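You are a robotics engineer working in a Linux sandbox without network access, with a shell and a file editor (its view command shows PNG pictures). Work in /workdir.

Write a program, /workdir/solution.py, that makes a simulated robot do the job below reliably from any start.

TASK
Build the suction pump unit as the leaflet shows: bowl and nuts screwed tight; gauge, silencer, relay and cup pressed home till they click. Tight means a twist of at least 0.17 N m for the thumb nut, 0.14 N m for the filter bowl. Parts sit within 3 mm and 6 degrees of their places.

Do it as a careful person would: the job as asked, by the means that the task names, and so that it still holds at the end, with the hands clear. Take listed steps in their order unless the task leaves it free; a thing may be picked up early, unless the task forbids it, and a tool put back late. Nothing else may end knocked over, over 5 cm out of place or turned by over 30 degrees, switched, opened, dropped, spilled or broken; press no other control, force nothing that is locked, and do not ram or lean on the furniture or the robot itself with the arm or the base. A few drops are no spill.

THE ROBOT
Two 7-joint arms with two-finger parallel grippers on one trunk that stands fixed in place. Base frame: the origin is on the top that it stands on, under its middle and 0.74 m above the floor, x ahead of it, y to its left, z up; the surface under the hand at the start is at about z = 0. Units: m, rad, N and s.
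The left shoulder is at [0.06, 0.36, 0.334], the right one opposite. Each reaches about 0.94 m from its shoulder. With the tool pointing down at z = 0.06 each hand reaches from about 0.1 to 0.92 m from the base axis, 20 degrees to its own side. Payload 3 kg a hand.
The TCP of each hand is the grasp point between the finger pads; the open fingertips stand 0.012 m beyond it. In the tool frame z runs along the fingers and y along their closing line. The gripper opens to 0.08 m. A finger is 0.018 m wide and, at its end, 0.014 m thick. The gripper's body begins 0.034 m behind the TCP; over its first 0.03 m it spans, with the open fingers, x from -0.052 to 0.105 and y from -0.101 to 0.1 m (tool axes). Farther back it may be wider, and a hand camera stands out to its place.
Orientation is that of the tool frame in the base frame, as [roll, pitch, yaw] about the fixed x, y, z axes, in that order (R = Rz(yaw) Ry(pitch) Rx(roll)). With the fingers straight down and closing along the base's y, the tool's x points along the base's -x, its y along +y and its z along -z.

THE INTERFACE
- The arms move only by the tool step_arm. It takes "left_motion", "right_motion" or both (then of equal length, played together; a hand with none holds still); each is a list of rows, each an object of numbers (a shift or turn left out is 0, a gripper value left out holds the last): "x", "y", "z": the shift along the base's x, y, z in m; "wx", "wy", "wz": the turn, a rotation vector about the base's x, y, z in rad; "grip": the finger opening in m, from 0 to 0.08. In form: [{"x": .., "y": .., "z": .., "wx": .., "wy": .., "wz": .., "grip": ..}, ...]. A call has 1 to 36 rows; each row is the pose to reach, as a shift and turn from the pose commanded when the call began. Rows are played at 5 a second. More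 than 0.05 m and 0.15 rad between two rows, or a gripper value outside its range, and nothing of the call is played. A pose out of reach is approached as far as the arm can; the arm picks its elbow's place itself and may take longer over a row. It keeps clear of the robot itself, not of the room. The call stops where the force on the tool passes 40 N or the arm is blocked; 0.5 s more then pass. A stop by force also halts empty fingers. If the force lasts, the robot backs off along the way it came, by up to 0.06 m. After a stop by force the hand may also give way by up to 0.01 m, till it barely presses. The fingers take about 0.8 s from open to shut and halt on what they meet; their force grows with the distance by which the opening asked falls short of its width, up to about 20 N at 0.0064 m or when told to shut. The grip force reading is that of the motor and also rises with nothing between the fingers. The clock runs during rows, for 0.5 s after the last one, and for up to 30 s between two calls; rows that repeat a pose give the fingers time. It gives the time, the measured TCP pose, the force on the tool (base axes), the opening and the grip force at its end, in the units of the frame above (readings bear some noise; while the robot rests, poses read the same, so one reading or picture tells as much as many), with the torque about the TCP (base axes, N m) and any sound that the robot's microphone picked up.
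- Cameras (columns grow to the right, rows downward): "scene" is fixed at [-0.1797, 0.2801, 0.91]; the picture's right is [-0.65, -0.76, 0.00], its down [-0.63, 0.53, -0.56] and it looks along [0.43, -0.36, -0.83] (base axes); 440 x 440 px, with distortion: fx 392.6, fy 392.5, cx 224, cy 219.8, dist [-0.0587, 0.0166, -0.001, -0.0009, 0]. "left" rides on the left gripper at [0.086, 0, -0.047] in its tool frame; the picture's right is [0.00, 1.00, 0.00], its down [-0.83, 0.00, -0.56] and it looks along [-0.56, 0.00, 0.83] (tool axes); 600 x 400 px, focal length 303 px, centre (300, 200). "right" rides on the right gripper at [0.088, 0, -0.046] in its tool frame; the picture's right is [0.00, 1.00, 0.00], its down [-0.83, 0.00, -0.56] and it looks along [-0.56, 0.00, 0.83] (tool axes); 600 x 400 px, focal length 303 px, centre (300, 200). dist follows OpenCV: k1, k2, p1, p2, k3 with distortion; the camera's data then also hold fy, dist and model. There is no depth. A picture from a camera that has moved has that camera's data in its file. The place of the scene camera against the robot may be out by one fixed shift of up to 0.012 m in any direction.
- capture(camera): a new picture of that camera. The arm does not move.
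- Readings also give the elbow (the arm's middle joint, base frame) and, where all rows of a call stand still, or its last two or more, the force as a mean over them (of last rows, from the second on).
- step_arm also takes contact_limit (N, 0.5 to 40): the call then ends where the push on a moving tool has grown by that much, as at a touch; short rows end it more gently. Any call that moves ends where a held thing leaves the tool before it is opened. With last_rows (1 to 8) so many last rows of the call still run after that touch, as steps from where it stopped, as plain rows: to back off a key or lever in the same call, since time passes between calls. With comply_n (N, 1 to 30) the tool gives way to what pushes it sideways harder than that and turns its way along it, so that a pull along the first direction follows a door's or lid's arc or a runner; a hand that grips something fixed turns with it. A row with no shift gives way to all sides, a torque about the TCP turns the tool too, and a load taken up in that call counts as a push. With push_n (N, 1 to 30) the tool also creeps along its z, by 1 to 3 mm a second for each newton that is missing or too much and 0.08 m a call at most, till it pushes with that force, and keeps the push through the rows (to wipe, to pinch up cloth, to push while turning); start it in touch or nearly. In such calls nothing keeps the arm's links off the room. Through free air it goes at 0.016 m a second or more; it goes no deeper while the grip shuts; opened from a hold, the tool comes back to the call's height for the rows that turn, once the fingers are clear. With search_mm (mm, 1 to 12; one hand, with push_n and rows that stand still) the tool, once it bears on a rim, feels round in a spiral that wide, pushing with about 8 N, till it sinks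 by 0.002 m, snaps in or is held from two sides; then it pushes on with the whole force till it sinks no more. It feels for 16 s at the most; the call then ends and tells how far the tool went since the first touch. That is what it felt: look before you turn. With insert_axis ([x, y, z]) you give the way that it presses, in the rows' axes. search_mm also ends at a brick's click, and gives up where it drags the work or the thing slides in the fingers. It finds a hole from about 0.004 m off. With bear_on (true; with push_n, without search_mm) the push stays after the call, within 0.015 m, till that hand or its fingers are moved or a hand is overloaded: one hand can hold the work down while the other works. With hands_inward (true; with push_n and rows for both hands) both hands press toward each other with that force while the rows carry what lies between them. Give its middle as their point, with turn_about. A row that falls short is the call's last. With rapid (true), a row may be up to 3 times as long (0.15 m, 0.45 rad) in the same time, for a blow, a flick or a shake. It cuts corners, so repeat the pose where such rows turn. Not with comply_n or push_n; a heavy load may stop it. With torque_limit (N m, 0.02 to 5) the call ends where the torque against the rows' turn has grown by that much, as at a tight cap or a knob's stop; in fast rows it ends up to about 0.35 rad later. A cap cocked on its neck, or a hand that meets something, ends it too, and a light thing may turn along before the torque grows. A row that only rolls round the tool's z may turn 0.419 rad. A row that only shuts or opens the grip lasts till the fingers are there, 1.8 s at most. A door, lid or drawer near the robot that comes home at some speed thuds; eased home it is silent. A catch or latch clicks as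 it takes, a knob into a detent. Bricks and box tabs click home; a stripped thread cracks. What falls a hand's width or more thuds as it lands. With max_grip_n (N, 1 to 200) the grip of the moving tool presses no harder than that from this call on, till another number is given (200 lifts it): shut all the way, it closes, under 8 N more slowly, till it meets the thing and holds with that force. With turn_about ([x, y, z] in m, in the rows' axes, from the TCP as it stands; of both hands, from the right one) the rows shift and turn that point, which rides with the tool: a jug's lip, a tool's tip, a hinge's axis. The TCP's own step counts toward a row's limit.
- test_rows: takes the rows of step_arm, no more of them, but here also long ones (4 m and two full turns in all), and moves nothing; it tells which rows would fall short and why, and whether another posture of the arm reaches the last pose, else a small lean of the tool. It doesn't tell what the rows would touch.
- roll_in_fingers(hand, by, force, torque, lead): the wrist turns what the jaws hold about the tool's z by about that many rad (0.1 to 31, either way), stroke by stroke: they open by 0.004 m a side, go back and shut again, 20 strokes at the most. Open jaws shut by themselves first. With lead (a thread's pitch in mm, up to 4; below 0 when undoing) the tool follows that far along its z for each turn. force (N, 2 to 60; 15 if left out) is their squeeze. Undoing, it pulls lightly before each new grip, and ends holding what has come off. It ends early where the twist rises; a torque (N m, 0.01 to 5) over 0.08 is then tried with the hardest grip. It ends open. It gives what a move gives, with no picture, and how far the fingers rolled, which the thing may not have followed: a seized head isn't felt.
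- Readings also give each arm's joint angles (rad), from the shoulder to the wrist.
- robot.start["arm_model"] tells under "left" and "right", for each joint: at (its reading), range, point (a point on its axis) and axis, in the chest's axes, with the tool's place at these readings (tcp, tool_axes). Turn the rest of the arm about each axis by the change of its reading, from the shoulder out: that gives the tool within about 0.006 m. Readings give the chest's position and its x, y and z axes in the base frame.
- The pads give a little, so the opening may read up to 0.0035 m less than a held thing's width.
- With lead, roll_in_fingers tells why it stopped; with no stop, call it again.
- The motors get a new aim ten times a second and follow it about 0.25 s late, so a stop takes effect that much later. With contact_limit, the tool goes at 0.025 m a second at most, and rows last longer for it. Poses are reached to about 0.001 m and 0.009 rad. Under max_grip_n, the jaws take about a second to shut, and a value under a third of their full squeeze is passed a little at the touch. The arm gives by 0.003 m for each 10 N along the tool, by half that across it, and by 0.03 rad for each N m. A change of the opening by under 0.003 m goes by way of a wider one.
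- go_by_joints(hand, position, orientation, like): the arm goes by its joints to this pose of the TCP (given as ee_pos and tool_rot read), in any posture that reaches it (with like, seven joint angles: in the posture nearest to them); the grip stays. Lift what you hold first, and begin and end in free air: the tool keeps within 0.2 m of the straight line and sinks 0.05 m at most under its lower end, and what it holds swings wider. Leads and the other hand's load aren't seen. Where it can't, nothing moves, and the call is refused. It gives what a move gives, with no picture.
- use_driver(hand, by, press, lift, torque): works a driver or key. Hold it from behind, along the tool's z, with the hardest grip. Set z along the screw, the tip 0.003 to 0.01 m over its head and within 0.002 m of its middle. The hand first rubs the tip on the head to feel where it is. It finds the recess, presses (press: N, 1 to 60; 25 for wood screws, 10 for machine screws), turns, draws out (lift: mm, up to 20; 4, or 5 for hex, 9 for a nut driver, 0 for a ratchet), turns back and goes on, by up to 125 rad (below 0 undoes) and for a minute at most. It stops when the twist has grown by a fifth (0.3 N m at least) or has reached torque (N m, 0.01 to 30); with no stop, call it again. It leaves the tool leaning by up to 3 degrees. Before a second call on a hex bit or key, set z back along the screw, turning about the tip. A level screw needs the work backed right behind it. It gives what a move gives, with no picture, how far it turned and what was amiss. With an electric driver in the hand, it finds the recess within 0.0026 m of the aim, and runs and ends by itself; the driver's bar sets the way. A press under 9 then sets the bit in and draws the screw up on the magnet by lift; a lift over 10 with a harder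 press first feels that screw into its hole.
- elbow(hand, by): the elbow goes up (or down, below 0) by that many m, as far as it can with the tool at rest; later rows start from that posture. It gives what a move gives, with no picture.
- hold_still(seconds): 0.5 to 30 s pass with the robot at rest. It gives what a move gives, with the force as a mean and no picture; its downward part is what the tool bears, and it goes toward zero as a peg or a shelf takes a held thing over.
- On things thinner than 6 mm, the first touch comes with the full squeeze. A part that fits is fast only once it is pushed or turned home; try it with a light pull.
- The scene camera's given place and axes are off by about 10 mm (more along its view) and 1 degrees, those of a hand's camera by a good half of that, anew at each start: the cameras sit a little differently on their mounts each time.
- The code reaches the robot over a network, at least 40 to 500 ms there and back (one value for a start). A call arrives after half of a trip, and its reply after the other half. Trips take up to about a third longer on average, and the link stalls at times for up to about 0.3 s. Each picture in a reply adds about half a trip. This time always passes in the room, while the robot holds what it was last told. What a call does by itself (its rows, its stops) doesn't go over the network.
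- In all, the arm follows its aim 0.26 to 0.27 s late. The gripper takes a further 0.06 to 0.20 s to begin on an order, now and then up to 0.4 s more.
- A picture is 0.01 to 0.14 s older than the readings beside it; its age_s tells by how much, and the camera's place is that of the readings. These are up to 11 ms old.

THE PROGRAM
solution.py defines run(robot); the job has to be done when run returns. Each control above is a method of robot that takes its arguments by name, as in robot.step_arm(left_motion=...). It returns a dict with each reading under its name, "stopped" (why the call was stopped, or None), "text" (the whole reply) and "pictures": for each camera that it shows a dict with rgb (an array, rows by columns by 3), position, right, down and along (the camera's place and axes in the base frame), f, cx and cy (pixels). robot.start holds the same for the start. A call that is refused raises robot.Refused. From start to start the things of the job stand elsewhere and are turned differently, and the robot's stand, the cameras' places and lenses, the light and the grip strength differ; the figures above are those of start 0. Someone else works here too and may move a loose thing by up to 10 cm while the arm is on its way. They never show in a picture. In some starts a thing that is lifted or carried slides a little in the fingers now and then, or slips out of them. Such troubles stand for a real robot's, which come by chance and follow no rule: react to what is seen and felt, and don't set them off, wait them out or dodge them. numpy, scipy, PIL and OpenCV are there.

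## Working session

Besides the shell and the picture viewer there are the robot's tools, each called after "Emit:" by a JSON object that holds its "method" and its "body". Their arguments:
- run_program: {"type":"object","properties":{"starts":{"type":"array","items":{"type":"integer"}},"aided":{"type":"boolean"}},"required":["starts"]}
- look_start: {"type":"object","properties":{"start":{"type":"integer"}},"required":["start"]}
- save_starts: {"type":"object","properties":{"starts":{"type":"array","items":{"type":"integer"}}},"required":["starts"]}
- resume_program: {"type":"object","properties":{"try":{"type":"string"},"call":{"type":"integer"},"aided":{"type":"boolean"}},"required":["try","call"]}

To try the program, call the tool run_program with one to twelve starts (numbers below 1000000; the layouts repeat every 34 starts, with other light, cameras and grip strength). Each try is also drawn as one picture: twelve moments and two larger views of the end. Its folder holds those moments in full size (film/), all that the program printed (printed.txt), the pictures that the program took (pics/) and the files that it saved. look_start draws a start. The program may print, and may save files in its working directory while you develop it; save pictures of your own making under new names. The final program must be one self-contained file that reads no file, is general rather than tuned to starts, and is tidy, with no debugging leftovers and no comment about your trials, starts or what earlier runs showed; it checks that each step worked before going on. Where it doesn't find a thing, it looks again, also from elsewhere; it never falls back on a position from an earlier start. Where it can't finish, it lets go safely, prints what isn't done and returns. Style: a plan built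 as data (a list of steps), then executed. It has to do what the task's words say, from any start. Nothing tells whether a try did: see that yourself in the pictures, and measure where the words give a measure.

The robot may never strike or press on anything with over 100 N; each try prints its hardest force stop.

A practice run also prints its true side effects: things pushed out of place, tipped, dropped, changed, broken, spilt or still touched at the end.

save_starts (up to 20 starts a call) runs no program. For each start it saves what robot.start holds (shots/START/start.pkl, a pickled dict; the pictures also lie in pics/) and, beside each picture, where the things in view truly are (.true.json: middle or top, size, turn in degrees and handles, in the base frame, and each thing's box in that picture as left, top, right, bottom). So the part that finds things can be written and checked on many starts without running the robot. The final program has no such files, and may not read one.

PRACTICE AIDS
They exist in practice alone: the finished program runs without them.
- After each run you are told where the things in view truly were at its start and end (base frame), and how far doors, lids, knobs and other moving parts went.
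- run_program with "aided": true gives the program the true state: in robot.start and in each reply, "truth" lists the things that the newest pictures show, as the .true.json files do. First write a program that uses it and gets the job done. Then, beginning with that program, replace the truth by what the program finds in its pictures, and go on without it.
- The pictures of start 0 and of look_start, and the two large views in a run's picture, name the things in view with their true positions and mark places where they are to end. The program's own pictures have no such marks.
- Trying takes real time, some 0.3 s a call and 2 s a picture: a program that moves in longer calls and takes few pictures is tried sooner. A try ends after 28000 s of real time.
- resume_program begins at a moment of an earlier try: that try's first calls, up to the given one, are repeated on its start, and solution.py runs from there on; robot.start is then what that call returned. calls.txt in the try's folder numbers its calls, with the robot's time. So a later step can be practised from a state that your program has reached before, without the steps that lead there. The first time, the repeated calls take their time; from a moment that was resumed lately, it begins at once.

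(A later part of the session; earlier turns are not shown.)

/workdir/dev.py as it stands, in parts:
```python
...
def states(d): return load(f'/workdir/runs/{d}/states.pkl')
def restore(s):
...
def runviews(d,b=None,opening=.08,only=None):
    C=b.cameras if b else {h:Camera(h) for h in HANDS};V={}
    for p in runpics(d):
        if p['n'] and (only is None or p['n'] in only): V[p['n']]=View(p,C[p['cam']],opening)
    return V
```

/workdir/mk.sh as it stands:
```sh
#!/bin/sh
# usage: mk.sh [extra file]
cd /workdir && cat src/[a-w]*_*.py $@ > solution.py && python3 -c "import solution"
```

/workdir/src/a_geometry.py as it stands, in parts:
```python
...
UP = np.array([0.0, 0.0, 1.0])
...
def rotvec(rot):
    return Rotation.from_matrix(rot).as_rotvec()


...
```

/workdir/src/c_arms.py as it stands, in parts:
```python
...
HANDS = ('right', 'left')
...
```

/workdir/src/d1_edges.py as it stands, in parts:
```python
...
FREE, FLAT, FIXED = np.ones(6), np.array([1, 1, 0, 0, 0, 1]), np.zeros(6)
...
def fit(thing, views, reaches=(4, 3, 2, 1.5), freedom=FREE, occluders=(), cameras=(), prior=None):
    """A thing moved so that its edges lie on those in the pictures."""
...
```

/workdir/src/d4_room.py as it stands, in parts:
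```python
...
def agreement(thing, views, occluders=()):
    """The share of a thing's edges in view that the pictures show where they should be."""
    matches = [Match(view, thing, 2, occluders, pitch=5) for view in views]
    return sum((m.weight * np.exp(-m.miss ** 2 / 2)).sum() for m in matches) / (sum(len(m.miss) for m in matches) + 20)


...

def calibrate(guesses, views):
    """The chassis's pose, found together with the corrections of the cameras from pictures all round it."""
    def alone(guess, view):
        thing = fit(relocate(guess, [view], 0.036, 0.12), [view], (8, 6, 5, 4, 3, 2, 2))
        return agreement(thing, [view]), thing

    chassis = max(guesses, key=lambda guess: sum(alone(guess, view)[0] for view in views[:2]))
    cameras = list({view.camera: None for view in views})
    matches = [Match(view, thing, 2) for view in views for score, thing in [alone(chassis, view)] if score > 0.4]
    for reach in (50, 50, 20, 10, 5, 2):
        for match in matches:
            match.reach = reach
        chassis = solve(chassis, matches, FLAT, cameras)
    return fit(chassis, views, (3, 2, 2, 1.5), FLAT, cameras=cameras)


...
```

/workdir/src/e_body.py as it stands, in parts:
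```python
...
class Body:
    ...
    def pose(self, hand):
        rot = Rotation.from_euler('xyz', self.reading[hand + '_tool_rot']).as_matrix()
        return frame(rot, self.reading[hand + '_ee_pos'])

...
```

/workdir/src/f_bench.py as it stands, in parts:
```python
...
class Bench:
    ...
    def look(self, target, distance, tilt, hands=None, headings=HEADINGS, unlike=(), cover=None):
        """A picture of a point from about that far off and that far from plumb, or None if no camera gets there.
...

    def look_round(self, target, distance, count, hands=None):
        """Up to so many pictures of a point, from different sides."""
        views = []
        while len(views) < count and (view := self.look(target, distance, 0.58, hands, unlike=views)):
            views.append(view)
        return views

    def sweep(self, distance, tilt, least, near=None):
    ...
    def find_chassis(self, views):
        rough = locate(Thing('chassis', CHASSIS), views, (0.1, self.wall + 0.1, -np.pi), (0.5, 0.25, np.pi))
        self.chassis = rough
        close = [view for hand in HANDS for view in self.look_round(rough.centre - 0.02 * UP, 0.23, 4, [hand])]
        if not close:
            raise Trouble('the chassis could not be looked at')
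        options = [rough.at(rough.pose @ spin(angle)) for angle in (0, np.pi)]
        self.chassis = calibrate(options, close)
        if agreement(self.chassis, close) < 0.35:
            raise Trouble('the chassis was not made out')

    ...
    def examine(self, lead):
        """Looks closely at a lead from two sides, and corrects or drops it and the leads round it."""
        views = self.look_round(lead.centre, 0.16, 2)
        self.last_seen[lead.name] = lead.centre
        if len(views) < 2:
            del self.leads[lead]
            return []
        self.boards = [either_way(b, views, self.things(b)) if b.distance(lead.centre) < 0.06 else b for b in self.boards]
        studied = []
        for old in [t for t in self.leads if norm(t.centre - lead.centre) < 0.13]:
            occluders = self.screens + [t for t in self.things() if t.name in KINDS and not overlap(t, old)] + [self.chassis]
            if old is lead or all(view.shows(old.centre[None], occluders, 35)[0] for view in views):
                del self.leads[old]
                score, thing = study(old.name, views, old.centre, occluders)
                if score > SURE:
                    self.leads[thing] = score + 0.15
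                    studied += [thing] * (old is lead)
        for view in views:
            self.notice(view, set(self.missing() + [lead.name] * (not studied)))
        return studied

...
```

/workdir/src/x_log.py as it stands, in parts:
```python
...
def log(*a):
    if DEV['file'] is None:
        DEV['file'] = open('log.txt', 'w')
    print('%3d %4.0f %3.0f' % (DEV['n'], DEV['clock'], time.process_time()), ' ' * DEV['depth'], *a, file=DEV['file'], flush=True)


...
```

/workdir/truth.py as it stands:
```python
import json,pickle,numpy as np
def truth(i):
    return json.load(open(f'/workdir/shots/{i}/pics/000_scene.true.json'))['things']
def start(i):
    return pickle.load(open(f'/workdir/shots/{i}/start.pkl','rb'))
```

```bash
cd /workdir; grep -E 'look|study' runs/016_start6/log.txt | sed -n '11,32p' | cut -c1-130; cat > t34.py <<'E'
from dev import *
import re
def numbered(d,b):
    V=list(runviews(d,b).values());N=[int(x) for x in re.findall(r'= view#(\d+)',open(f'runs/{d}/log.txt').read())]
    return dict(zip(N,V))
if __name__=='__main__':
  for i in (6,4):
    d='016_start%d'%i;b=restore(states(d)[-1]);V=numbered(d,b)
    N=[int(x) for x in re.findall(r'0.23 0.58 .* = view#(\d+)',open(f'runs/{d}/log.txt').read())]
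    for h,c in b.cameras.items(): print(h,c.correction[:3,3]*1e3,np.degrees(rotvec(c.correction[:3,:3])))
    for n in N:
        v=V[n];t=fit(b.chassis,[v],(3,2,1.5));print(n,v.camera.hand,'agree %.2f %.2f'%(agreement(b.chassis,[v]),agreement(t,[v])),(t.centre-b.chassis.centre)*1e3,np.degrees(rotvec(t.pose[:3,:3]@b.chassis.pose[:3,:3].T)),v.eye-b.chassis.centre)
E
python3 t34.py
```

```text
 30   54   3    look [ 0.305 -0.173  0.021] 0.23 0.58 (right) = view#30
 32   60   3    look [ 0.305 -0.173  0.021] 0.23 0.58 (right) = view#32
 35   69   3    look [ 0.305 -0.173  0.021] 0.23 0.58 (right) = view#35
 40   81   4    look [ 0.305 -0.173  0.021] 0.23 0.58 (left) = view#40
 42   86   4    look [ 0.305 -0.173  0.021] 0.23 0.58 (left) = view#42
 44   93   4    look [ 0.305 -0.173  0.021] 0.23 0.58 (left) = view#44
 46   96   4    look [ 0.305 -0.173  0.021] 0.23 0.58 (left) = view#46
 52  118  12    look [ 0.158 -0.074  0.009] 0.16 0.58 None = view#52
 54  122  12    look [ 0.158 -0.074  0.009] 0.16 0.58 None = view#54
 54  122  13    study filter element = (0.08935, <filter element [138 -31 27] t72 y-55 err[-282.9 290.8 11.8]>)
 54  122  13    study rubber pad = (0.6828, <rubber pad [158 -70 8] t2 y15 err[1.1 0.6 1.7]>)
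 56  126  13    look [ 0.447 -0.152  0.033] 0.16 0.58 None = view#56
 58  130  13    look [ 0.447 -0.152  0.033] 0.16 0.58 None = view#58
 58  130  14    study filter element = (0.1178, <filter element [435 -156 9] t85 y101 err[13.5 166.5 -6.0]>)
 58  130  14    study filter element = (0.1294, <filter element [441 -162 12] t69 y-7 err[20.2 160.0 -3.1]>)
 58  130  14    study vacuum pump = (0.4694, <vacuum pump [448 -152 33] t1 y51 err[0.6 -1.3 3.2]>)
 58  130  14    study valve coil = (0.1393, <valve coil [456 -155 30] t16 y-59 err[357.2 326.5 16.8]>)
 62  140  15    look [0.447 0.075 0.023] 0.16 0.58 None = view#62
 64  145  15    look [0.447 0.075 0.023] 0.16 0.58 None = view#64
 64  145  15    study clamp plate = (0.7078, <clamp plate [447 75 23] t1 y91 err[-0.5 -0.4 -0.2]>)
 66  148  16    look [0.264 0.099 0.011] 0.16 0.58 None = view#66
 68  153  16    look [0.264 0.099 0.011] 0.16 0.58 None = view#68
right [-1.915 11.279 -3.798] [ 0.709  0.329 -0.625]
left [-0.324  1.442  2.137] [-0.213  0.451 -0.79 ]
28 right agree 0.66 0.68 [ 0.281  0.464 -0.86 ] [ 0.21   0.499 -0.072] [ 0.05  -0.131  0.237]
30 right agree 0.65 0.66 [ 0.063 -0.024 -0.289] [-0.256 -0.401  0.103] [0.077 0.107 0.236]
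32 right agree 0.59 0.65 [0.731 0.144 0.174] [-0.053  0.356 -0.385] [-0.154  0.091  0.211]
35 right agree 0.53 0.56 [-0.156 -0.122  0.393] [-0.22  -0.728  0.141] [ 0.138 -0.085  0.146]
40 left agree 0.57 0.60 [-0.235  0.079  0.038] [ 0.203 -0.124 -0.048] [0.056 0.103 0.173]
42 left agree 0.57 0.59 [-0.444  0.103  0.244] [-0.064 -0.498 -0.06 ] [-0.128 -0.004  0.173]
44 left agree 0.56 0.58 [-0.254  0.123  0.411] [ 0.145 -0.408 -0.037] [ 0.056 -0.11   0.173]
46 left agree 0.53 0.59 [-0.78  -0.396 -0.395] [ 0.192 -1.102  0.004] [0.204 0.073 0.161]
right [ 6.245 -5.222 -2.823] [ 0.378 -0.117  0.248]
left [ 4.592  2.526 11.04 ] [1.035 0.33  0.417]
27 right agree 0.63 0.63 [ 0.013 -0.104 -0.104] [-0.017 -0.273  0.014] [ 0.118 -0.071  0.172]
29 right agree 0.66 0.69 [-0.31  -0.092  0.09 ] [-0.086  0.081 -0.068] [0.079 0.11  0.173]
31 right agree 0.67 0.69 [-0.484  0.087 -0.105] [-0.02  -0.389 -0.016] [-0.138 -0.029  0.229]
33 right agree 0.59 0.61 [-0.148  0.066 -0.056] [-0.303 -0.509 -0.151] [-0.139  0.179  0.155]
37 left agree 0.51 0.61 [0.634 0.269 1.657] [ 0.91  -0.688 -0.218] [0.071 0.099 0.166]
39 left agree 0.42 0.58 [0.359 0.682 1.976] [ 0.319  0.598 -0.028] [-0.107  0.005  0.167]
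41 left agree 0.52 0.55 [0.176 0.343 1.048] [-0.635 -0.05  -0.038] [ 0.064 -0.103  0.166]
43 left agree 0.43 0.53 [0.195 0.09  1.282] [-0.097 -1.389 -0.171] [ 0.169 -0.004  0.132]
```

```bash
cd /workdir; cat > t35.py <<'E'
from t34 import *
for i in (6,4,2,7,12):
    d='016_start%d'%i;b=restore(states(d)[-1]);V=numbered(d,b);txt=open(f'runs/{d}/log.txt').read()
    N=[int(x) for x in re.findall(r'0.23 0.58 .* = view#(\d+)',txt)];O=[int(x) for x in re.findall(r'0.34 0 = view#(\d+)',txt)];E=[int(x) for x in re.findall(r'0.16 0.58 None = view#(\d+)',txt)]
    cams=list(b.cameras.values());ch=b.chassis
    def rep(tag): print(i,tag,' | '.join('%s %s'%((c.correction[:3,3]*1e3).round(1),np.degrees(rotvec(c.correction[:3,:3])).round(2)) for c in cams),'agree %.3f'%agreement(ch,[V[n] for n in N]))
    rep('run ')
    ch=fit(ch,[V[n] for n in N],(4,3,3,2,2,1.5,1.5),FLAT,cameras=cams);rep('more')
    ch=fit(ch,[V[n] for n in N+O],(4,3,3,2,2,1.5,1.5),FLAT,cameras=cams);rep('+ovr')
    ch=fit(ch,[V[n] for n in N+O+E],(4,3,3,2,2,1.5,1.5),FLAT,cameras=cams);rep('+exa')
E
python3 t35.py
```

```text
6 run  [-1.9 11.3 -3.8] [ 0.71  0.33 -0.62] | [-0.3  1.4  2.1] [-0.21  0.45 -0.79] agree 0.590
6 more [-2.5  9.  -4.1] [ 0.28  0.41 -0.34] | [0.3 1.4 2.1] [-0.22  0.3  -0.46] agree 0.598
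6 +ovr [-1.9  9.2 -4.2] [ 0.36  0.28 -0.14] | [0.7 1.3 2.2] [-0.26  0.19 -0.27] agree 0.596
6 +exa [-1.   8.4 -3.9] [ 0.19  0.09 -0.21] | [0.4 1.3 2.6] [-0.2   0.27 -0.3 ] agree 0.582
4 run  [ 6.2 -5.2 -2.8] [ 0.38 -0.12  0.25] | [ 4.6  2.5 11. ] [1.03 0.33 0.42] agree 0.553
4 more [ 3.8 -6.7 -3. ] [ 0.06  0.39 -0.36] | [ 1.9 -3.1 12.8] [-0.19  0.92 -0.54] agree 0.598
4 +ovr [ 6.1 -4.8 -3.1] [ 0.47 -0.1   0.42] | [ 4.2 -3.7 12.9] [-0.37  0.32  0.23] agree 0.591
4 +exa [ 6.7 -5.1 -2.5] [ 0.44 -0.18  0.43] | [ 4.4 -3.5 13.1] [-0.32  0.3   0.31] agree 0.576
2 run  [-0.4 -6.  -9.4] [-0.14  0.28 -0.27] | [ 2.7  1.7 -4.7] [ 0.54 -0.07 -0.84] agree 0.657
2 more [-0.5 -6.3 -9.4] [-0.2   0.3  -0.31] | [ 2.6  1.6 -4.8] [ 0.52 -0.04 -0.88] agree 0.655
2 +ovr [ 0.3 -5.1 -9.5] [0.05 0.13 0.27] | [ 4.2  2.2 -4.8] [ 0.67 -0.45 -0.34] agree 0.652
2 +exa [ 2.2 -5.  -9. ] [ 0.11 -0.23  0.31] | [ 3.9  2.1 -4.9] [ 0.68 -0.35 -0.38] agree 0.626
7 run  [ 2.3 -1.6  1.7] [0.45 0.11 0.31] | [-3.6  3.2  4.6] [-0.01 -0.53  0.31] agree 0.622
7 more [ 2.3 -1.6  1.7] [0.45 0.11 0.31] | [-3.5  3.3  4.6] [ 0.   -0.55  0.32] agree 0.622
7 +ovr [ 2.1 -0.8  1.7] [ 0.59  0.11 -0.14] | [-4.6  3.1  4.6] [-0.02 -0.27  0.02] agree 0.620
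7 +exa [ 1.6 -1.3  2.1] [ 0.46  0.2  -0.1 ] | [-4.8  2.6  4.7] [-0.12 -0.24  0.08] agree 0.607
12 run  [2.8 0.1 5. ] [ 0.49 -0.14  0.33] | [ 3.3 -8.   5.3] [ 0.03 -0.15  0.19] agree 0.657
12 more [2.9 0.3 5. ] [ 0.56 -0.16  0.3 ] | [ 2.6 -8.1  5.3] [-0.01 -0.01  0.17] agree 0.660
12 +ovr [ 3.7 -0.4  5.5] [ 0.42 -0.32  0.36] | [ 2.8 -8.3  5.4] [-0.04 -0.04  0.16] agree 0.657
12 +exa [ 3.5 -0.7  5.5] [ 0.36 -0.3   0.37] | [ 2.8 -8.4  5.5] [-0.09 -0.05  0.19] agree 0.655
```

```bash
cd /workdir; python3 - <<'E'
p='src/f_bench.py';s=open(p).read()
s=s.replace('''        close = [view for hand in HANDS for view in self.look_round(rough.centre - 0.02 * UP, 0.23, 4, [hand])]
''','''        sights = ((0.24, 0.58), (0.24, 0.3), (0.16, 0.58), (0.18, 0.75))
        close = [view for hand in HANDS for view in self.look_round(rough.centre - 0.02 * UP, sights, [hand])]
''')
s=s.replace("self.chassis = calibrate(options, close)","self.chassis = calibrate(options, close, views)")
s=s.replace('''    def look_round(self, target, distance, count, hands=None):
        """Up to so many pictures of a point, from different sides."""
        views = []
        while len(views) < count and (view := self.look(target, distance, 0.58, hands, unlike=views)):
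            views.append(view)
        return views
''','''    def look_round(self, target, sights, hands=None):
        """Pictures of a point from different sides, one for each distance and tilt as far as they can be had."""
        views = []
        for distance, tilt in sights:
            views += filter(None, [self.look(target, distance, tilt, hands, unlike=views)])
        return views
''')
s=s.replace("self.look_round(lead.centre, 0.16, 2)","self.look_round(lead.centre, [(0.16, 0.58)] * 2)")
open(p,'w').write(s)
p='src/d4_room.py';s=open(p).read()
s=s.replace("def calibrate(guesses, views):","def calibrate(guesses, views, overviews):")
s=s.replace("    return fit(chassis, views, (3, 2, 2, 1.5), FLAT, cameras=cameras)","""    chassis = fit(chassis, views, (5, 4, 4, 3, 3, 2), FLAT, cameras=cameras)
    return fit(chassis, views + overviews, (4, 3, 3, 2, 2, 1.5, 1.5), FLAT, cameras=cameras)""")
open(p,'w').write(s)
E
./mk.sh src/x_log.py
```

```text
(no output)
```

Emit:
{"method": "run_program", "body": {"starts": [2,9,13,15,20,23], "aided": true}}

```text
start 2: the program ran to its end; ended at 1020 s after 309 calls; force stops 0; side effects: none; picture: runs/017_start2/film.png
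truly, at the start (base frame, m): pump chassis middle [0.318, -0.122, 0.041], turned -89.0 degrees; rubber pad middle [0.32, 0.285, 0.006], turned -149.0 degrees; vacuum pump middle [0.281, 0.049, 0.038], turned -70.0 degrees; clamp plate middle [0.43, 0.13, 0.023], turned -90.0 degrees; filter element middle [0.459, -0.197, 0.015], turned -169.0 degrees; valve coil middle [0.124, -0.251, 0.015], turned 65.0 degrees; thumb nut middle [0.209, -0.004, 0.007], turned -108.0 degrees; thumb nut middle [0.133, 0.113, 0.007], turned -100.0 degrees; thumb nut middle [0.269, 0.125, 0.015], turned 113.0 degrees; filter bowl middle [0.443, -0.06, 0.024], turned -93.0 degrees; vacuum gauge middle [0.22, -0.395, 0.021], turned -13.0 degrees; bronze silencer middle [0.212, -0.135, 0.022], turned -76.0 degrees; relay middle [0.169, -0.163, 0.016], turned 165.0 degrees; suction cup middle [0.426, -0.494, 0.014], turned 52.0 degrees; leaflet middle [0.631, -0.097, 0.154], turned -97.0 degrees; small parts board middle [0.351, -0.349, 0.014], turned -95.0 degrees
truly, at the end (base frame, m): pump chassis middle [0.316, -0.12, 0.041], turned -88.0 degrees; vacuum pump middle [0.356, -0.069, 0.051], turned 2.0 degrees; clamp plate middle [0.356, -0.07, 0.045], turned -88.0 degrees; filter element middle [0.459, -0.197, 0.015], turned -169.0 degrees; valve coil middle [0.124, -0.251, 0.015], turned 65.0 degrees; thumb nut middle [0.358, -0.119, 0.054], turned -115.0 degrees; thumb nut middle [0.355, -0.019, 0.054], turned -166.0 degrees; thumb nut middle [0.269, 0.125, 0.015], turned 113.0 degrees; filter bowl middle [0.443, -0.06, 0.024], turned -93.0 degrees; vacuum gauge middle [0.22, -0.395, 0.021], turned -13.0 degrees; bronze silencer middle [0.212, -0.135, 0.022], turned -76.0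 degrees; relay middle [0.169, -0.163, 0.016], turned 165.0 degrees; suction cup middle [0.426, -0.494, 0.014], turned 52.0 degrees
Stopped: the left arm found no way. Not done: valve coil, filter element, thumb nut, filter bowl, bronze silencer, vacuum gauge, suction cup, relay

start 9: the program ran to its end; ended at 4190 s after 1880 calls; force stops 1, the hardest at 40 N; side effects: none; picture: runs/017_start9/film.png
truly, at the start (base frame, m): pump chassis middle [0.306, -0.165, 0.041], turned -87.0 degrees; rubber pad middle [0.17, 0.049, 0.006], turned -66.0 degrees; vacuum pump middle [0.201, 0.221, 0.03], turned -103.0 degrees; clamp plate middle [0.43, 0.08, 0.023], turned -90.0 degrees; filter element middle [0.462, -0.499, 0.015], turned -41.0 degrees; valve coil middle [0.394, -0.51, 0.015], turned 24.0 degrees; thumb nut middle [0.478, -0.075, 0.007], turned -123.0 degrees; thumb nut middle [0.535, 0.14, 0.007], turned -170.0 degrees; thumb nut middle [0.172, -0.2, 0.007], turned -28.0 degrees; filter bowl middle [0.468, -0.341, 0.024], turned 162.0 degrees; vacuum gauge middle [0.177, -0.135, 0.021], turned -154.0 degrees; bronze silencer middle [0.168, -0.441, 0.022], turned 27.0 degrees; relay middle [0.47, -0.225, 0.016], turned 5.0 degrees; suction cup middle [0.216, -0.33, 0.022], turned 28.0 degrees; leaflet middle [0.631, -0.263, 0.154], turned -93.0 degrees; large parts board middle [0.345, 0.08, 0.01], turned -90.0 degrees
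truly, at the end (base frame, m): pump chassis middle [0.305, -0.164, 0.041], turned -87.0 degrees; rubber pad middle [0.346, -0.112, 0.015], turned -177.0 degrees; vacuum pump middle [0.346, -0.112, 0.051], turned -88.0 degrees; clamp plate middle [0.345, -0.112, 0.045], turned -88.0 degrees; filter element middle [0.264, -0.191, 0.048], turned -138.0 degrees; valve coil middle [0.268, -0.257, 0.052], turned 8.0 degrees; thumb nut middle [0.267, -0.258, 0.073], turned 162.0 degrees; thumb nut middle [0.347, -0.162, 0.054], turned 106.0 degrees; thumb nut middle [0.343, -0.062, 0.054], turned -14.0 degrees; filter bowl middle [0.264, -0.191, 0.049], turned 147.0 degrees; vacuum gauge middle [0.261, -0.121, 0.038], turned -119.0 degrees; bronze silencer middle [0.35, -0.214, 0.037], turned -137.0 degrees; relay middle [0.47, -0.225, 0.016], turned 5.0 degrees; suction cup middle [0.216, -0.33, 0.022], turned 28.0 degrees
Stopped: no vacuum gauge was found. Not done: vacuum gauge, suction cup, relay

start 13: the program ran to its end; ended at 537 s after 264 calls; force stops 0; side effects: none; picture: runs/017_start13/film.png
truly, at the start (base frame, m): pump chassis middle [0.31, -0.17, 0.041], turned -90.0 degrees; rubber pad middle [0.106, 0.047, 0.006], turned -37.0 degrees; vacuum pump middle [0.481, -0.123, 0.03], turned -175.0 degrees; clamp plate middle [0.43, 0.08, 0.023], turned -90.0 degrees; filter element middle [0.413, -0.332, 0.015], turned 155.0 degrees; valve coil middle [0.164, -0.096, 0.015], turned 6.0 degrees; thumb nut middle [0.227, 0.105, 0.015], turned -90.0 degrees; thumb nut middle [0.443, -0.197, 0.007], turned -171.0 degrees; filter bowl middle [0.401, -0.519, 0.024], turned 127.0 degrees; vacuum gauge middle [0.18, -0.194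, 0.021], turned 114.0 degrees; bronze silencer middle [0.268, -0.531, 0.022], turned 160.0 degrees; relay middle [0.316, 0.006, 0.024], turned 123.0 degrees; suction cup middle [0.193, -0.345, 0.022], turned -24.0 degrees; leaflet middle [0.634, -0.116, 0.154], turned -90.0 degrees; large parts board middle [0.345, 0.08, 0.01], turned -90.0 degrees; small parts board middle [0.264, -0.402, 0.014], turned -91.0 degrees
truly, at the end (base frame, m): pump chassis middle [0.31, -0.17, 0.041], turned -90.0 degrees; rubber pad middle [0.449, -0.408, 0.006], turned -61.0 degrees; vacuum pump middle [0.481, -0.123, 0.03], turned -175.0 degrees; clamp plate middle [0.43, 0.08, 0.023], turned -90.0 degrees; filter element middle [0.413, -0.332, 0.015], turned 155.0 degrees; thumb nut middle [0.443, -0.197, 0.007], turned -171.0 degrees; filter bowl middle [0.401, -0.519, 0.024], turned 127.0 degrees; vacuum gauge middle [0.18, -0.194, 0.021], turned 114.0 degrees; bronze silencer middle [0.268, -0.531, 0.022], turned 160.0 degrees; suction cup middle [0.193, -0.345, 0.022], turned -24.0 degrees
Stopped: the right arm found no way. Not done: rubber pad, vacuum pump, clamp plate, thumb nut, thumb nut, valve coil, filter element, thumb nut, filter bowl, bronze silencer, vacuum gauge, suction cup, relay

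start 15: the program ran to its end; ended at 178 s after 98 calls; force stops 0; side effects: none; picture: runs/017_start15/film.png
truly, at the start (base frame, m): pump chassis middle [0.31, -0.57, 0.041], turned -90.0 degrees; vacuum pump middle [0.367, -0.328, 0.038], turned 38.0 degrees; clamp plate middle [0.43, -0.32, 0.023], turned -90.0 degrees; filter element middle [0.159, -0.921, 0.015], turned 10.0 degrees; valve coil middle [0.157, -0.791, 0.015], turned 52.0 degrees; thumb nut middle [0.435, -0.17, 0.007], turned 35.0 degrees; thumb nut middle [0.408, -0.416, 0.015], turned -131.0 degrees; thumb nut middle [0.296, -0.262, 0.015], turned 165.0 degrees; filter bowl middle [0.177, -0.596, 0.024], turned 156.0 degrees; vacuum gauge middle [0.182, -0.508, 0.021], turned 158.0 degrees; bronze silencer middle [0.407, -0.697, 0.022], turned 0.0 degrees; relay middle [0.457, -0.592, 0.016], turned 146.0 degrees; suction cup middle [0.42, -0.906, 0.014], turned -59.0 degrees; red plug middle [0.41, -0.054, 0.008], turned -90.0 degrees; yellow plug middle [0.41, 0.014, 0.008], turned -90.0 degrees; red plug middle [0.41, -0.126, 0.008], turned -90.0 degrees
truly, at the end (base frame, m): pump chassis middle [0.31, -0.57, 0.041], turned -90.0 degrees; rubber pad middle [0.228, -0.293, 0.014], turned -25.0 degrees; vacuum pump middle [0.367, -0.328, 0.038], turned 38.0 degrees; clamp plate middle [0.43, -0.32, 0.023], turned -90.0 degrees; filter element middle [0.159, -0.921, 0.015], turned 10.0 degrees; valve coil middle [0.157, -0.791, 0.015], turned 52.0 degrees; thumb nut middle [0.435, -0.17, 0.007], turned 35.0 degrees; thumb nut middle [0.408, -0.416, 0.015], turned -131.0 degrees; thumb nut middle [0.296, -0.262, 0.015], turned 165.0 degrees; filter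 bowl middle [0.177, -0.596, 0.024], turned 156.0 degrees; vacuum gauge middle [0.182, -0.508, 0.021], turned 158.0 degrees; bronze silencer middle [0.407, -0.697, 0.022], turned 0.0 degrees; relay middle [0.457, -0.592, 0.016], turned 146.0 degrees; suction cup middle [0.42, -0.906, 0.014], turned -59.0 degrees
Stopped: there is no way to bring the rubber pad to its place. Not done: rubber pad, vacuum pump, clamp plate, thumb nut, thumb nut, valve coil, filter element, thumb nut, filter bowl, bronze silencer, vacuum gauge, suction cup, relay

start 20: the program ran to its end; ended at 332 s after 174 calls; force stops 0; side effects: none; picture: runs/017_start20/film.png
truly, at the start (base frame, m): pump chassis middle [0.276, -0.122, 0.041], turned -92.0 degrees; rubber pad middle [0.281, 0.286, 0.006], turned -128.0 degrees; vacuum pump middle [0.265, 0.132, 0.038], turned 33.0 degrees; clamp plate middle [0.38, 0.13, 0.023], turned -90.0 degrees; filter element middle [0.433, -0.196, 0.015], turned 87.0 degrees; valve coil middle [0.429, -0.466, 0.015], turned -81.0 degrees; thumb nut middle [0.437, 0.19, 0.007], turned 33.0 degrees; thumb nut middle [0.113, -0.005, 0.007], turned 73.0 degrees; thumb nut middle [0.205, 0.226, 0.015], turned -33.0 degrees; filter bowl middle [0.264, -0.284, 0.032], turned -169.0 degrees; relay middle [0.143, -0.073, 0.016], turned -19.0 degrees; suction cup middle [0.129, -0.177, 0.014], turned -49.0 degrees; leaflet middle [0.597, -0.041, 0.154], turned -94.0 degrees; small parts board middle [0.285, -0.345, 0.014], turned -90.0 degrees; red plug middle [0.36, 0.324, 0.008], turned -90.0 degrees
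truly, at the end (base frame, m): pump chassis middle [0.276, -0.122, 0.041], turned -92.0 degrees; vacuum pump middle [0.32, -0.074, 0.051], turned 87.0 degrees; clamp plate middle [0.321, -0.075, 0.045], turned -93.0 degrees; filter element middle [0.433, -0.196, 0.015], turned 87.0 degrees; valve coil middle [0.429, -0.466, 0.015], turned -81.0 degrees; thumb nut middle [0.322, -0.024, 0.06], turned -129.0 degrees; thumb nut middle [0.113, -0.005, 0.007], turned 73.0 degrees; thumb nut middle [0.205, 0.226, 0.015], turned -33.0 degrees; filter bowl middle [0.264, -0.284, 0.032], turned -169.0 degrees; relay middle [0.143, -0.073, 0.016], turned -19.0 degrees; suction cup middle [0.129, -0.177, 0.014], turned -49.0 degrees
Stopped: no hand can get at the thumb nut from above. Not done: thumb nut, thumb nut, valve coil, filter element, thumb nut, filter bowl, bronze silencer, vacuum gauge, suction cup, relay

start 23: the program ran to its end; ended at 745 s after 367 calls; force stops 0; side effects: none; picture: runs/017_start23/film.png
truly, at the start (base frame, m): pump chassis middle [0.31, -0.37, 0.041], turned -90.0 degrees; rubber pad middle [0.255, -0.206, 0.014], turned 115.0 degrees; vacuum pump middle [0.361, -0.209, 0.038], turned 131.0 degrees; clamp plate middle [0.43, -0.12, 0.023], turned -90.0 degrees; filter element middle [0.461, -0.408, 0.015], turned -65.0 degrees; valve coil middle [0.469, -0.356, 0.015], turned 83.0 degrees; thumb nut middle [0.422, -0.299, 0.007], turned -157.0 degrees; thumb nut middle [0.43, -0.251, 0.007], turned 120.0 degrees; thumb nut middle [0.159, -0.036, 0.007], turned -24.0 degrees; vacuum gauge middle [0.197, -0.404, 0.021], turned -1.0 degrees; bronze silencer middle [0.469, -0.312, 0.022], turned 5.0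 degrees; relay middle [0.177, -0.193, 0.016], turned -120.0 degrees; suction cup middle [0.478, -0.707, 0.014], turned 51.0 degrees; small parts board middle [0.335, -0.595, 0.014], turned -90.0 degrees; leaflet middle [0.651, -0.395, 0.154], turned -91.0 degrees; red plug middle [0.41, 0.074, 0.008], turned -90.0 degrees
truly, at the end (base frame, m): pump chassis middle [0.31, -0.37, 0.041], turned -90.0 degrees; rubber pad middle [0.352, -0.321, 0.015], turned -180.0 degrees; vacuum pump middle [0.398, -0.17, 0.035], turned 136.0 degrees; clamp plate middle [0.431, -0.118, 0.023], turned -87.0 degrees; filter element middle [0.461, -0.408, 0.015], turned -65.0 degrees; valve coil middle [0.469, -0.356, 0.015], turned 83.0 degrees; thumb nut middle [0.422, -0.299, 0.007], turned -157.0 degrees; thumb nut middle [0.43, -0.251, 0.007], turned 120.0 degrees; thumb nut middle [0.159, -0.036, 0.007], turned -24.0 degrees; filter bowl middle [0.157, -0.599, 0.024], turned 66.0 degrees; vacuum gauge middle [0.197, -0.404, 0.021], turned -1.0 degrees; bronze silencer middle [0.469, -0.312, 0.022], turned 5.0 degrees; relay middle [0.177, -0.193, 0.016], turned -120.0 degrees; suction cup middle [0.478, -0.707, 0.014], turned 51.0 degrees
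Stopped: there is no way to bring the vacuum pump to its place. Not done: vacuum pump, clamp plate, thumb nut, thumb nut, valve coil, filter element, thumb nut, filter bowl, bronze silencer, vacuum gauge, suction cup, relay
```

```bash
cd /workdir; cat > lg.sh <<'E'
#!/bin/sh
# lg.sh folder from to [v]   : compact log between call numbers
awk -v a=$2 -v b=$3 '$1+0>=a && $1+0<=b' runs/$1/log.txt | if [ -z "$4" ]; then grep -v -E '   \. | look |study|lead '; else grep -v -E 'lead '; fi | sed -E 's/^ *([0-9]+) +[0-9]+ +[0-9]+ +/\1 /; s/vacuum |thumb |filter |bronze |suction |rubber |clamp |valve //g; s/stopped in row/row/; s/; the commanded pose.*//' | cut -c1-${W:-200}
E
chmod +x lg.sh; ./lg.sh 017_start9 45 215 v | grep -v -E 'study|look'
```

```text
53 wall_foot (view#4, view#12, view#15, view#18) = -0.587
53 WALL -0.587 <chassis [307 -164 41] t0 y-87 err[0.6 0.7 -0.2]> <stand [632 -265 156] t0 y-92> <panel [526 457 52] t0 y0> <board [291 -396 14] t0 y-89> <board [346 81 10] t0 y-90>
53 missing [] spare 28
53 carry_out pad
53 find pad
53 examine <pad [172 46 16] t20 y-66 err[1.8 -3.4 10.3]>
61 = (<pad [170 50 6] t0 y24 err[0.3 0.5 0.0]>)
61 = <pad [170 50 6] t0 y24 err[0.3 0.5 0.0]>
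61 best None = (right:g0/15.5/w40 t0 c0.6, right:g0/15.5/w40 t0 c0.8)
61 pick <pad [170 50 6] t0 y24 err[0.3 0.5 0.0]> right:g0/15.5/w40 t0 c0.6
62 . r grip 56.6 > [173.1 46.0 102.6] F [-1.  0. -1.] o57.0 g0   
65 . r rows5 [-0.6 -0.5 -80.2] lim5 > [169.4 49.0 39.3] F [-1. -0. -0.] o57.0 g0   
66 . r rows8 [0.9 0.4 -23.9] lim4 > [171.2 49.3 16.9] F [-1. -0.  1.] o57.0 g0   
67 . r grip 0.0 > [171.2 49.4 16.9] F [-0.  0. -0.] o39.2 g27   
67 close_on right <pad [170 49 6] t0 y-156 err[0.3 0.4 -0.1]> g0/15.5/w40 = hold right g0/16.9/w40
68 . r rows6 [0.0 0.0 105.0] lim12 > [171.7 48.8 121.5] F [ 0. -0. -0.] o39.2 g27   
68 best hold right g0/16.9/w40 = (right:g0/16.9/w40 t0 c0.9)
68 insert pad right:g0/16.9/w40 t0 c0.9
70 regard (view#70) = 0.003142
70 in hand was <pad [346 -113 111] t0 y93 err[0.0 -0.6 -0.1]> now <pad [346 -110 111] t1 y94 err[-0.1 2.3 -0.3]>
70 refit_chassis view#70 (<pad [346 -110 111] t1 y94 err[-0.1 2.3 -0.3]>) = 0.0003662
71 . r rows1 [0.0 0.0 0.7] lim12 > [346.2 -113.2 122.6] F [-0.  1. -0.] o39.2 g27   
71 = False
71 best hold right g1/17.1/w40 = (pass>g135/7.8/w40 c0.5, pass>g0/15.5/w40 c1.1, right:g0/15.5/w40 t0 c0.8)
71 hand_over pass>g135/7.8/w40 c0.5
72 . l grip 48.6 > [359.1 564.4 590.6] F [ 0.  0. -1.] o49.0 g0   
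75 . l rows3 [-15.6 -57.8 3.0] lim6 > [482.7 91.6 362.8] F [1. 1. 0.] o49.0 g0   
77 regard (view#76, view#77) = 0.001772
77 in hand was <pad [469 35 365] t48 y-13 err[2.1 -0.5 0.7]> now <pad [468 36 364] t47 y-13 err[0.8 -0.0 -0.0]>
78 . l rows2 [-8.8 -29.0 1.0] lim5 > [474.4 63.4 362.8] F [ 1. -0.  0.] o49.0 g0   
79 . l rows1 [-0.3 -0.5 0.6] lim- > [473.8 62.8 362.6] F [ 1.  0. -1.] o49.0 g0   
80 . l rows1 [0.0 -0.1 0.7] lim- > [473.8 63.0 363.7] F [ 0. -0.  0.] o49.0 g0   
81 . l rows10 [-6.8 -27.1 1.9] lim5 > [466.0 36.2 366.7] F [-1.  0.  0.] o49.0 g0   
82 . l grip 0.0 > [465.5 36.4 366.7] F [-1.  0. -0.] o39.7 g28   
82 close_on left <pad [468 36 364] t47 y-13 err[0.8 -0.0 -0.0]> g135/7.8/w40 = hold left g135/8.7/w40
83 . r grip 48.9 > [460.5 30.0 370.6] F [ 0. -0.  0.] o49.1 g0   
84 . r rows6 [-57.9 -68.5 79.7] lim10 > [402.9 -36.7 449.5] F [ 0. -1. -0.] o49.1 g0   
85 best hold left g135/8.7/w40 = (pass>g0/15.5/w40 c0.9, right:g0/15.5/w40 t0 c0.8)
85 hand_over pass>g0/15.5/w40 c0.9
86 . r grip 48.6 > [423.0 -360.2 590.8] F [ 1. -0. -0.] o49.1 g0   
89 . r rows4 [2.7 50.9 -32.2] lim6 > [415.8 -55.4 326.3] F [-0.  0. -0.] o49.1 g0   
91 regard (view#90, view#91) = 0.001192
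91 in hand was <pad [418 2 288] t58 y-60 err[-0.3 0.3 -0.7]> now <pad [418 2 289] t57 y-60 err[0.4 0.1 -0.3]>
92 . r rows2 [1.9 26.0 -17.3] lim5 > [416.4 -29.3 309.4] F [-0. -0. -0.] o49.1 g0   
93 . r rows1 [0.8 -0.1 -0.2] lim- > [417.3 -30.1 308.5] F [-0.  0. -0.] o49.1 g0   
94 . r rows1 [0.2 0.4 0.3] lim- > [418.5 -30.1 309.3] F [-0. -0. -0.] o49.1 g0   
95 . r rows1 [-0.5 0.4 -0.2] lim- > [418.1 -29.8 308.1] F [-0. -1.  0.] o49.1 g0   
96 . r rows1 [-0.2 0.2 0.6] lim- > [417.8 -29.7 308.5] F [-0. -0.  0.] o49.1 g0   
97 . r rows10 [0.4 23.5 -15.3] lim5 > [417.9 -5.7 294.0] F [ 0. -0.  0.] o49.1 g0   
98 . r grip 0.0 > [417.7 -5.9 293.7] F [-1. -0.  1.] o39.4 g27   
98 close_on right <pad [418 2 289] t57 y-60 err[0.4 0.1 -0.3]> g0/15.5/w40 = hold right g0/15.5/w40
99 . l grip 48.7 > [419.9 0.3 290.3] F [ 0. -0. -1.] o48.8 g0   
100 . l rows6 [84.2 82.7 -21.8] lim10 > [505.3 83.3 268.0] F [-0.  0.  1.] o48.8 g0   
102 best hold right g0/15.5/w40 = (right:g0/15.5/w40 t0 c0.8)
102 insert pad right:g0/15.5/w40 t0 c0.8
104 regard (view#104) = 0.001709
104 in hand was <pad [346 -112 111] t0 y93 err[0.7 -0.4 0.1]> now <pad [346 -111 111] t0 y92 err[0.7 1.1 0.5]>
104 refit_chassis view#104 (<pad [346 -111 111] t0 y92 err[0.7 1.1 0.5]>) = 0.000355
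105 . r rows4 [0.1 -1.4 -74.5] lim5 > [345.1 -113.5 46.6] F [-1.  0. -0.] o39.4 g27   
106 . r rows1 [0.4 -0.2 -0.3] lim- > [345.6 -113.8 46.4] F [ 1. -1. -0.] o39.4 g26   
107 . r rows9 [0.0 0.0 -8.0] lim3 > [346.2 -114.3 37.9] F [-2.  0.  0.] o39.4 g27   
108 . r rows12 [0.0 0.0 -17.5] lim4 > [345.9 -113.9 25.4] F [0. 1. 0.] o39.4 g27 STOP row 10 (right hand): the force on the tool changed by as much as was asked
109 . r grip 46.6 > [345.9 -113.9 25.3] F [ 0.  0. -1.] o46.3 g0   
110 . r rows5 [0.0 0.0 96.5] lim12 > [346.7 -112.4 122.1] F [0. 0. 0.] o46.3 g0   
110 measure pad right
111 refit_chassis view#111 = 0.0001138
111 SITS at 8.5 <pad [346 -112 15] t0 y93 err[-0.2 0.6 -0.5]> <chassis [306 -165 41] t0 y-87 err[0.5 0.5 -0.2]>
111 = True
111 carry_out pump
111 find pump
111 examine <pump [201 219 33] t2 y79 err[-0.2 -1.5 3.3]>
117 = (<pump [201 222 30] t0 y77 err[0.4 0.6 -0.2]>)
117 = <pump [201 222 30] t0 y77 err[0.4 0.6 -0.2]>
117 best None = (right:g15/44.0/w28 t15 c0.3, right:g15/44.0/w28 t15 c0.8)
117 pick <pump [201 222 30] t0 y77 err[0.4 0.6 -0.2]> right:g15/44.0/w28 t15 c0.3
120 . r grip 44.8 > [422.5 -360.4 590.3] F [-0.  1.  0.] o45.6 g0   
124 . r rows4 [-0.2 1.0 -79.3] lim5 > [200.7 223.2 70.9] F [0. 1. 1.] o45.6 g0   
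125 . r rows9 [0.1 -1.1 -26.9] lim4 > [201.5 221.0 42.6] F [1. 0. 0.] o45.6 g0   
126 . r grip 0.0 > [201.5 221.0 42.5] F [-0. -1.  0.] o27.6 g27   
126 close_on right <pump [201 222 30] t0 y167 err[-0.4 1.2 -0.2]> g15/44.0/w28 = hold right g15/42.4/w28
127 . r rows6 [0.0 0.0 105.0] lim12 > [200.9 220.8 147.6] F [ 0.  0. -1.] o27.6 g27   
127 best hold right g15/42.4/w28 = (right:g15/42.4/w28 t15 c0.8)
127 insert pump right:g15/42.4/w28 t15 c0.8
129 regard (view#129) = 0.001209
129 in hand was <pump [346 -113 135] t0 y-177 err[-1.1 0.1 -0.7]> now <pump [346 -113 135] t1 y-176 err[-1.2 0.3 -0.7]>
129 refit_chassis view#129 (<pump [346 -113 135] t1 y-176 err[-1.2 0.3 -0.7]>) = 0.0004563
130 . r rows4 [-0.4 0.7 -74.5] lim5 > [346.5 -112.4 72.0] F [-0. -0. -1.] o27.6 g27   
131 . r rows1 [0.1 0.1 0.9] lim- > [346.9 -111.9 72.9] F [-0. -0. -1.] o27.6 g28   
132 . r rows8 [0.0 0.0 -8.0] lim3 > [346.5 -112.0 69.2] F [-0.  0. -0.] o27.6 g27 STOP row 7 (right hand): the force on the tool changed by as much as was asked
133 . r rows1 [0.0 0.0 8.3] lim12 > [347.3 -112.6 76.9] F [-0. -0. -1.] o27.6 g26   
134 regard (view#134) = 0.0005282
134 in hand was <pump [346 -112 64] t0 y-177 err[-0.8 0.5 0.1]> now <pump [346 -113 64] t0 y-178 err[-0.6 0.4 0.5]>
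134 refit_chassis view#134 (<pump [346 -113 64] t0 y-178 err[-0.6 0.4 0.5]>) = 0.0005324
135 . r rows1 [-1.0 -0.0 -3.7] lim5 > [346.3 -112.0 73.1] F [-0. -1. -1.] o27.6 g27   
136 . r rows1 [0.0 -0.4 0.0] lim- > [346.2 -112.1 73.0] F [ 0. -0. -0.] o27.6 g27   
137 . r rows1 [0.1 -0.3 0.1] lim- > [346.2 -112.1 73.0] F [-0.  0. -1.] o27.6 g27   
138 . r rows1 [0.1 -0.3 0.1] lim- > [346.2 -112.1 73.0] F [ 0.  0. -2.] o27.6 g27   
139 . r rows1 [0.1 -0.3 0.1] lim- > [346.1 -112.2 73.8] F [-1. -0. -1.] o27.6 g28   
140 . r rows9 [0.0 0.0 -8.0] lim3 > [345.9 -113.4 66.2] F [ 0. -0. -1.] o27.6 g27   
141 . r rows4 [0.0 0.0 -5.5] lim4 > [345.7 -113.1 63.7] F [-0.  0.  0.] o27.6 g27 STOP row 4 (right hand): the force on the tool changed by as much as was asked
142 . r grip 34.8 > [345.7 -113.1 63.7] F [-0. -1.  0.] o34.7 g0   
143 . r rows5 [0.0 0.0 84.5] lim12 > [346.3 -113.8 146.8] F [ 0. -0. -0.] o34.7 g0   
143 measure pump right
144 refit_chassis view#144 = 0.0002339
144 SITS at 20.7 <pump [346 -113 50] t0 y-177 err[-0.3 0.4 -0.6]> <chassis [306 -165 41] t0 y-87 err[0.3 0.3 -0.2]>
144 = True
144 carry_out plate
144 find plate
144 examine <plate [431 80 23] t0 y90 err[0.9 -0.1 0.5]>
150 = (<plate [431 80 23] t0 y90 err[0.7 0.4 0.2]>)
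150 = <plate [431 80 23] t0 y90 err[0.7 0.4 0.2]>
150 best None = (right:g0/6.5/w46 t0 c0.1, right:g0/6.5/w46 t0 c0.8)
150 pick <plate [431 80 23] t0 y90 err[0.7 0.4 0.2]> right:g0/6.5/w46 t0 c0.1
153 . r grip 62.6 > [422.0 -360.0 590.7] F [ 0.  0. -0.] o63.0 g0   
157 . r rows4 [-0.5 0.9 -60.0] lim5 > [429.9 80.3 52.5] F [-0. -0. -0.] o63.0 g0   
158 . r rows9 [0.4 0.7 -25.6] lim4 > [430.3 81.8 25.7] F [ 0. -0. -0.] o63.0 g0   
159 . r grip 0.0 > [430.5 81.6 25.7] F [-0. -0.  0.] o45.1 g27   
159 close_on right <plate [430 81 23] t0 y90 err[0.3 1.0 -0.1]> g0/6.5/w46 = hold right g0/5.3/w46
160 . r rows5 [0.0 0.0 84.5] lim12 > [431.4 82.2 110.0] F [-0.  0. -2.] o45.1 g27   
160 best hold right g0/5.3/w46 = (right:g0/5.3/w46 t0 c1.1)
160 insert plate right:g0/5.3/w46 t0 c1.1
162 regard (view#162) = 0.0005789
162 in hand was <plate [346 -112 108] t0 y93 err[0.5 1.6 0.6]> now <plate [345 -112 107] t0 y93 err[0.4 1.7 0.1]>
162 refit_chassis view#162 (<plate [345 -112 107] t0 y93 err[0.4 1.7 0.1]>) = 0.0004398
163 . r rows2 [0.2 -0.6 -23.6] lim5 > [345.4 -111.8 86.6] F [-0.  0. -0.] o45.1 g27   
164 . r rows1 [0.2 -0.4 0.1] lim- > [345.9 -112.5 86.3] F [-0.  1. -1.] o45.1 g27   
165 . r rows8 [0.0 0.0 -8.0] lim3 > [346.1 -112.7 78.3] F [-0. -0. -0.] o45.1 g27   
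166 . r rows23 [0.0 0.0 -33.7] lim4 > [346.2 -112.8 58.1] F [ 0.  1. -1.] o45.1 g27 STOP row 16 (right hand): the force on the tool changed by as much as was asked
167 . r rows2 [0.0 0.0 32.7] lim12 > [345.6 -112.7 90.6] F [ 0.  1. -0.] o45.1 g27   
168 regard (view#168) = 0.0007284
168 in hand was <plate [346 -113 87] t0 y93 err[-0.4 0.8 -0.7]> now <plate [346 -113 88] t0 y93 err[-0.4 1.2 -0.2]>
168 refit_chassis view#168 (<plate [346 -113 88] t0 y93 err[-0.4 1.2 -0.2]>) = 0.0008203
169 . r rows1 [0.4 -0.2 -4.3] lim5 > [346.1 -112.8 86.4] F [ 0.  0. -1.] o45.1 g27   
170 . r rows9 [0.0 0.0 -8.0] lim3 > [346.8 -113.2 80.5] F [ 0.  0. -0.] o45.1 g28   
171 . r rows23 [0.0 0.0 -33.7] lim4 > [346.6 -113.3 69.0] F [0. 0. 0.] o45.1 g28 STOP row 9 (right hand): the force on the tool changed by as much as was asked
172 . r rows2 [0.0 0.0 21.3] lim12 > [345.9 -113.1 90.4] F [-1. -0. -0.] o45.1 g27   
173 regard (view#173) = 0.000465
173 in hand was <plate [346 -113 88] t0 y93 err[-0.1 1.8 0.6]> now <plate [346 -113 87] t0 y93 err[0.1 1.8 0.3]>
173 refit_chassis view#173 (<plate [346 -113 87] t0 y93 err[0.1 1.8 0.3]>) = 0.0003769
174 . r rows1 [0.5 1.2 -3.8] lim5 > [347.0 -112.1 85.7] F [ 0. -0. -1.] o45.1 g28   
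175 . r rows1 [-0.4 0.1 0.5] lim- > [347.1 -112.1 87.1] F [-0. -0. -1.] o45.1 g27   
176 . r rows1 [-0.4 0.1 -0.3] lim- > [347.2 -112.0 86.8] F [-0. -0.  0.] o45.1 g27   
177 . r rows1 [-0.5 0.1 -0.1] lim- > [346.4 -111.7 86.7] F [-0. -0.  0.] o45.1 g27   
178 . r rows9 [0.0 0.0 -8.0] lim3 > [346.3 -111.4 79.4] F [0. 0. 0.] o45.1 g27   
179 . r rows23 [0.0 0.0 -33.7] lim4 > [345.9 -111.6 48.9] F [-0. -0.  1.] o45.1 g27 STOP row 23 (right hand): the force on the tool changed by as much as was asked
180 . r grip 52.6 > [345.6 -111.3 48.8] F [ 0. -0.  1.] o51.7 g0   
181 . r rows4 [0.0 0.0 62.7] lim12 > [346.1 -111.2 110.8] F [ 0. -0.  0.] o51.7 g0   
181 measure plate right
182 refit_chassis view#182 = 0.0008129
182 SITS at 43.1 <plate [346 -112 46] t0 y93 err[-0.3 0.6 0.6]> <chassis [306 -165 41] t0 y-87 err[0.3 0.5 -0.2]>
182 = True
182 carry_out nut
182 find nut
182 examine <nut [173 -200 12] t19 y86 err[1.5 0.2 5.4]>
187 = (<nut [173 -199 6] t0 y124 err[1.2 1.3 -0.5]>)
187 = <nut [173 -199 6] t0 y124 err[1.2 1.3 -0.5]>
187 best None = (left:g0/17.0/w23 t0 c0.5, left:g0/17.0/w23 t0 c0.5)
187 pick <nut [173 -199 6] t0 y124 err[1.2 1.3 -0.5]> left:g0/17.0/w23 t0 c0.5
190 . l grip 40.2 > [359.5 564.4 590.5] F [ 1. -0. -0.] o40.6 g0   
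194 . l rows5 [0.1 -1.3 -80.1] lim5 > [172.6 -200.4 42.3] F [-0. -0. -0.] o40.6 g0   
195 . l rows9 [0.5 0.9 -25.3] lim4 > [173.5 -199.1 16.6] F [0. 0. 0.] o40.6 g0   
196 . l grip 0.0 > [173.6 -199.0 16.5] F [-1.  0. -0.] o23.2 g27   
196 close_on left <nut [173 -199 7] t0 y-119 err[1.1 0.5 -0.5]> g0/17.0/w23 = hold left g0/16.5/w23
197 . l rows6 [0.0 0.0 105.0] lim12 > [173.9 -199.9 122.1] F [-0. -1. -0.] o23.2 g27   
197 best hold left g0/16.5/w23 = (left:g0/16.5/w23 t0 c0.5)
197 insert nut left:g0/16.5/w23 t0 c0.5
199 regard (view#199) = 0.0005344
199 in hand was <nut [343 -63 112] t0 y-87 err[0.3 0.4 -0.1]> now <nut [343 -63 112] t0 y-87 err[0.4 0.0 0.2]>
199 refit_chassis view#199 (<nut [343 -63 112] t0 y-87 err[0.4 0.0 0.2]>) = 0.0003486
200 . l rows2 [-0.3 0.3 -38.4] lim5 > [342.8 -61.7 83.0] F [-0.  0. -1.] o23.2 g26   
201 . l rows8 [0.0 0.0 -8.0] lim3 > [342.9 -61.9 76.0] F [ 0. -1. -0.] o23.2 g27   
202 . l rows6 [0.0 0.0 -8.9] lim4 > [342.9 -61.5 70.0] F [ 0. -0.  1.] o23.2 g27 STOP row 5 (left hand): the force on the tool changed by as much as was asked
203 . l grip 30.2 > [343.0 -61.5 69.9] F [-0.  0. -0.] o30.4 g0   
204 . l rows3 [0.0 0.0 51.6] lim12 > [342.5 -61.8 121.2] F [ 1.  0. -0.] o30.4 g0   
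204 measure nut left
205 refit_chassis view#205 = 0.0005426
205 SITS at 54.3 <nut [344 -63 61] t0 y-87 err[0.6 0.0 0.8]> <chassis [307 -165 41] t0 y-87 err[0.5 0.1 -0.2]>
205 = True
205 screw nut
205 from_above 0.0352 2.7 = right:g0/17.0/w23 t0 c3.6
208 . r grip 35.2 > [422.3 -360.2 590.6] F [-0. -1.  0.] o35.0 g0   
210 . r rows2 [0.3 -0.2 -25.9] lim5 > [344.0 -63.3 96.2] F [0. 1. 0.] o35.0 g0   
211 . r rows9 [-0.4 0.3 -24.9] lim4 > [343.4 -63.1 71.4] F [ 0.  0. -0.] o35.0 g0   
212 . r roll_in_fingers > [342.6 -63.7 67.2] F [-0. -0.  0.] o37.0 g0  ['fingers rolled: 19.024', 'strokes: 7'] q7 2.07
213 . r roll_in_fingers > [342.9 -62.9 63.9] F [-0. -0.  0.] o34.9 g0  ['fingers rolled: 15.708', 'strokes: 6'] q7 2.06
214 . r roll_in_fingers > [342.6 -63.4 63.0] F [ 0.  0. -0.] o34.5 g0 STOP the twist at the wrist rose to the torque asked for ['fingers rolled: 4.782', 'strokes: 4', 'stopped: the twist at the wrist 
215 . r rows3 [0.0 0.0 57.7] lim12 > [342.9 -63.9 120.5] F [-0. -1.  0.] o34.5 g0   
215 measure nut right
```

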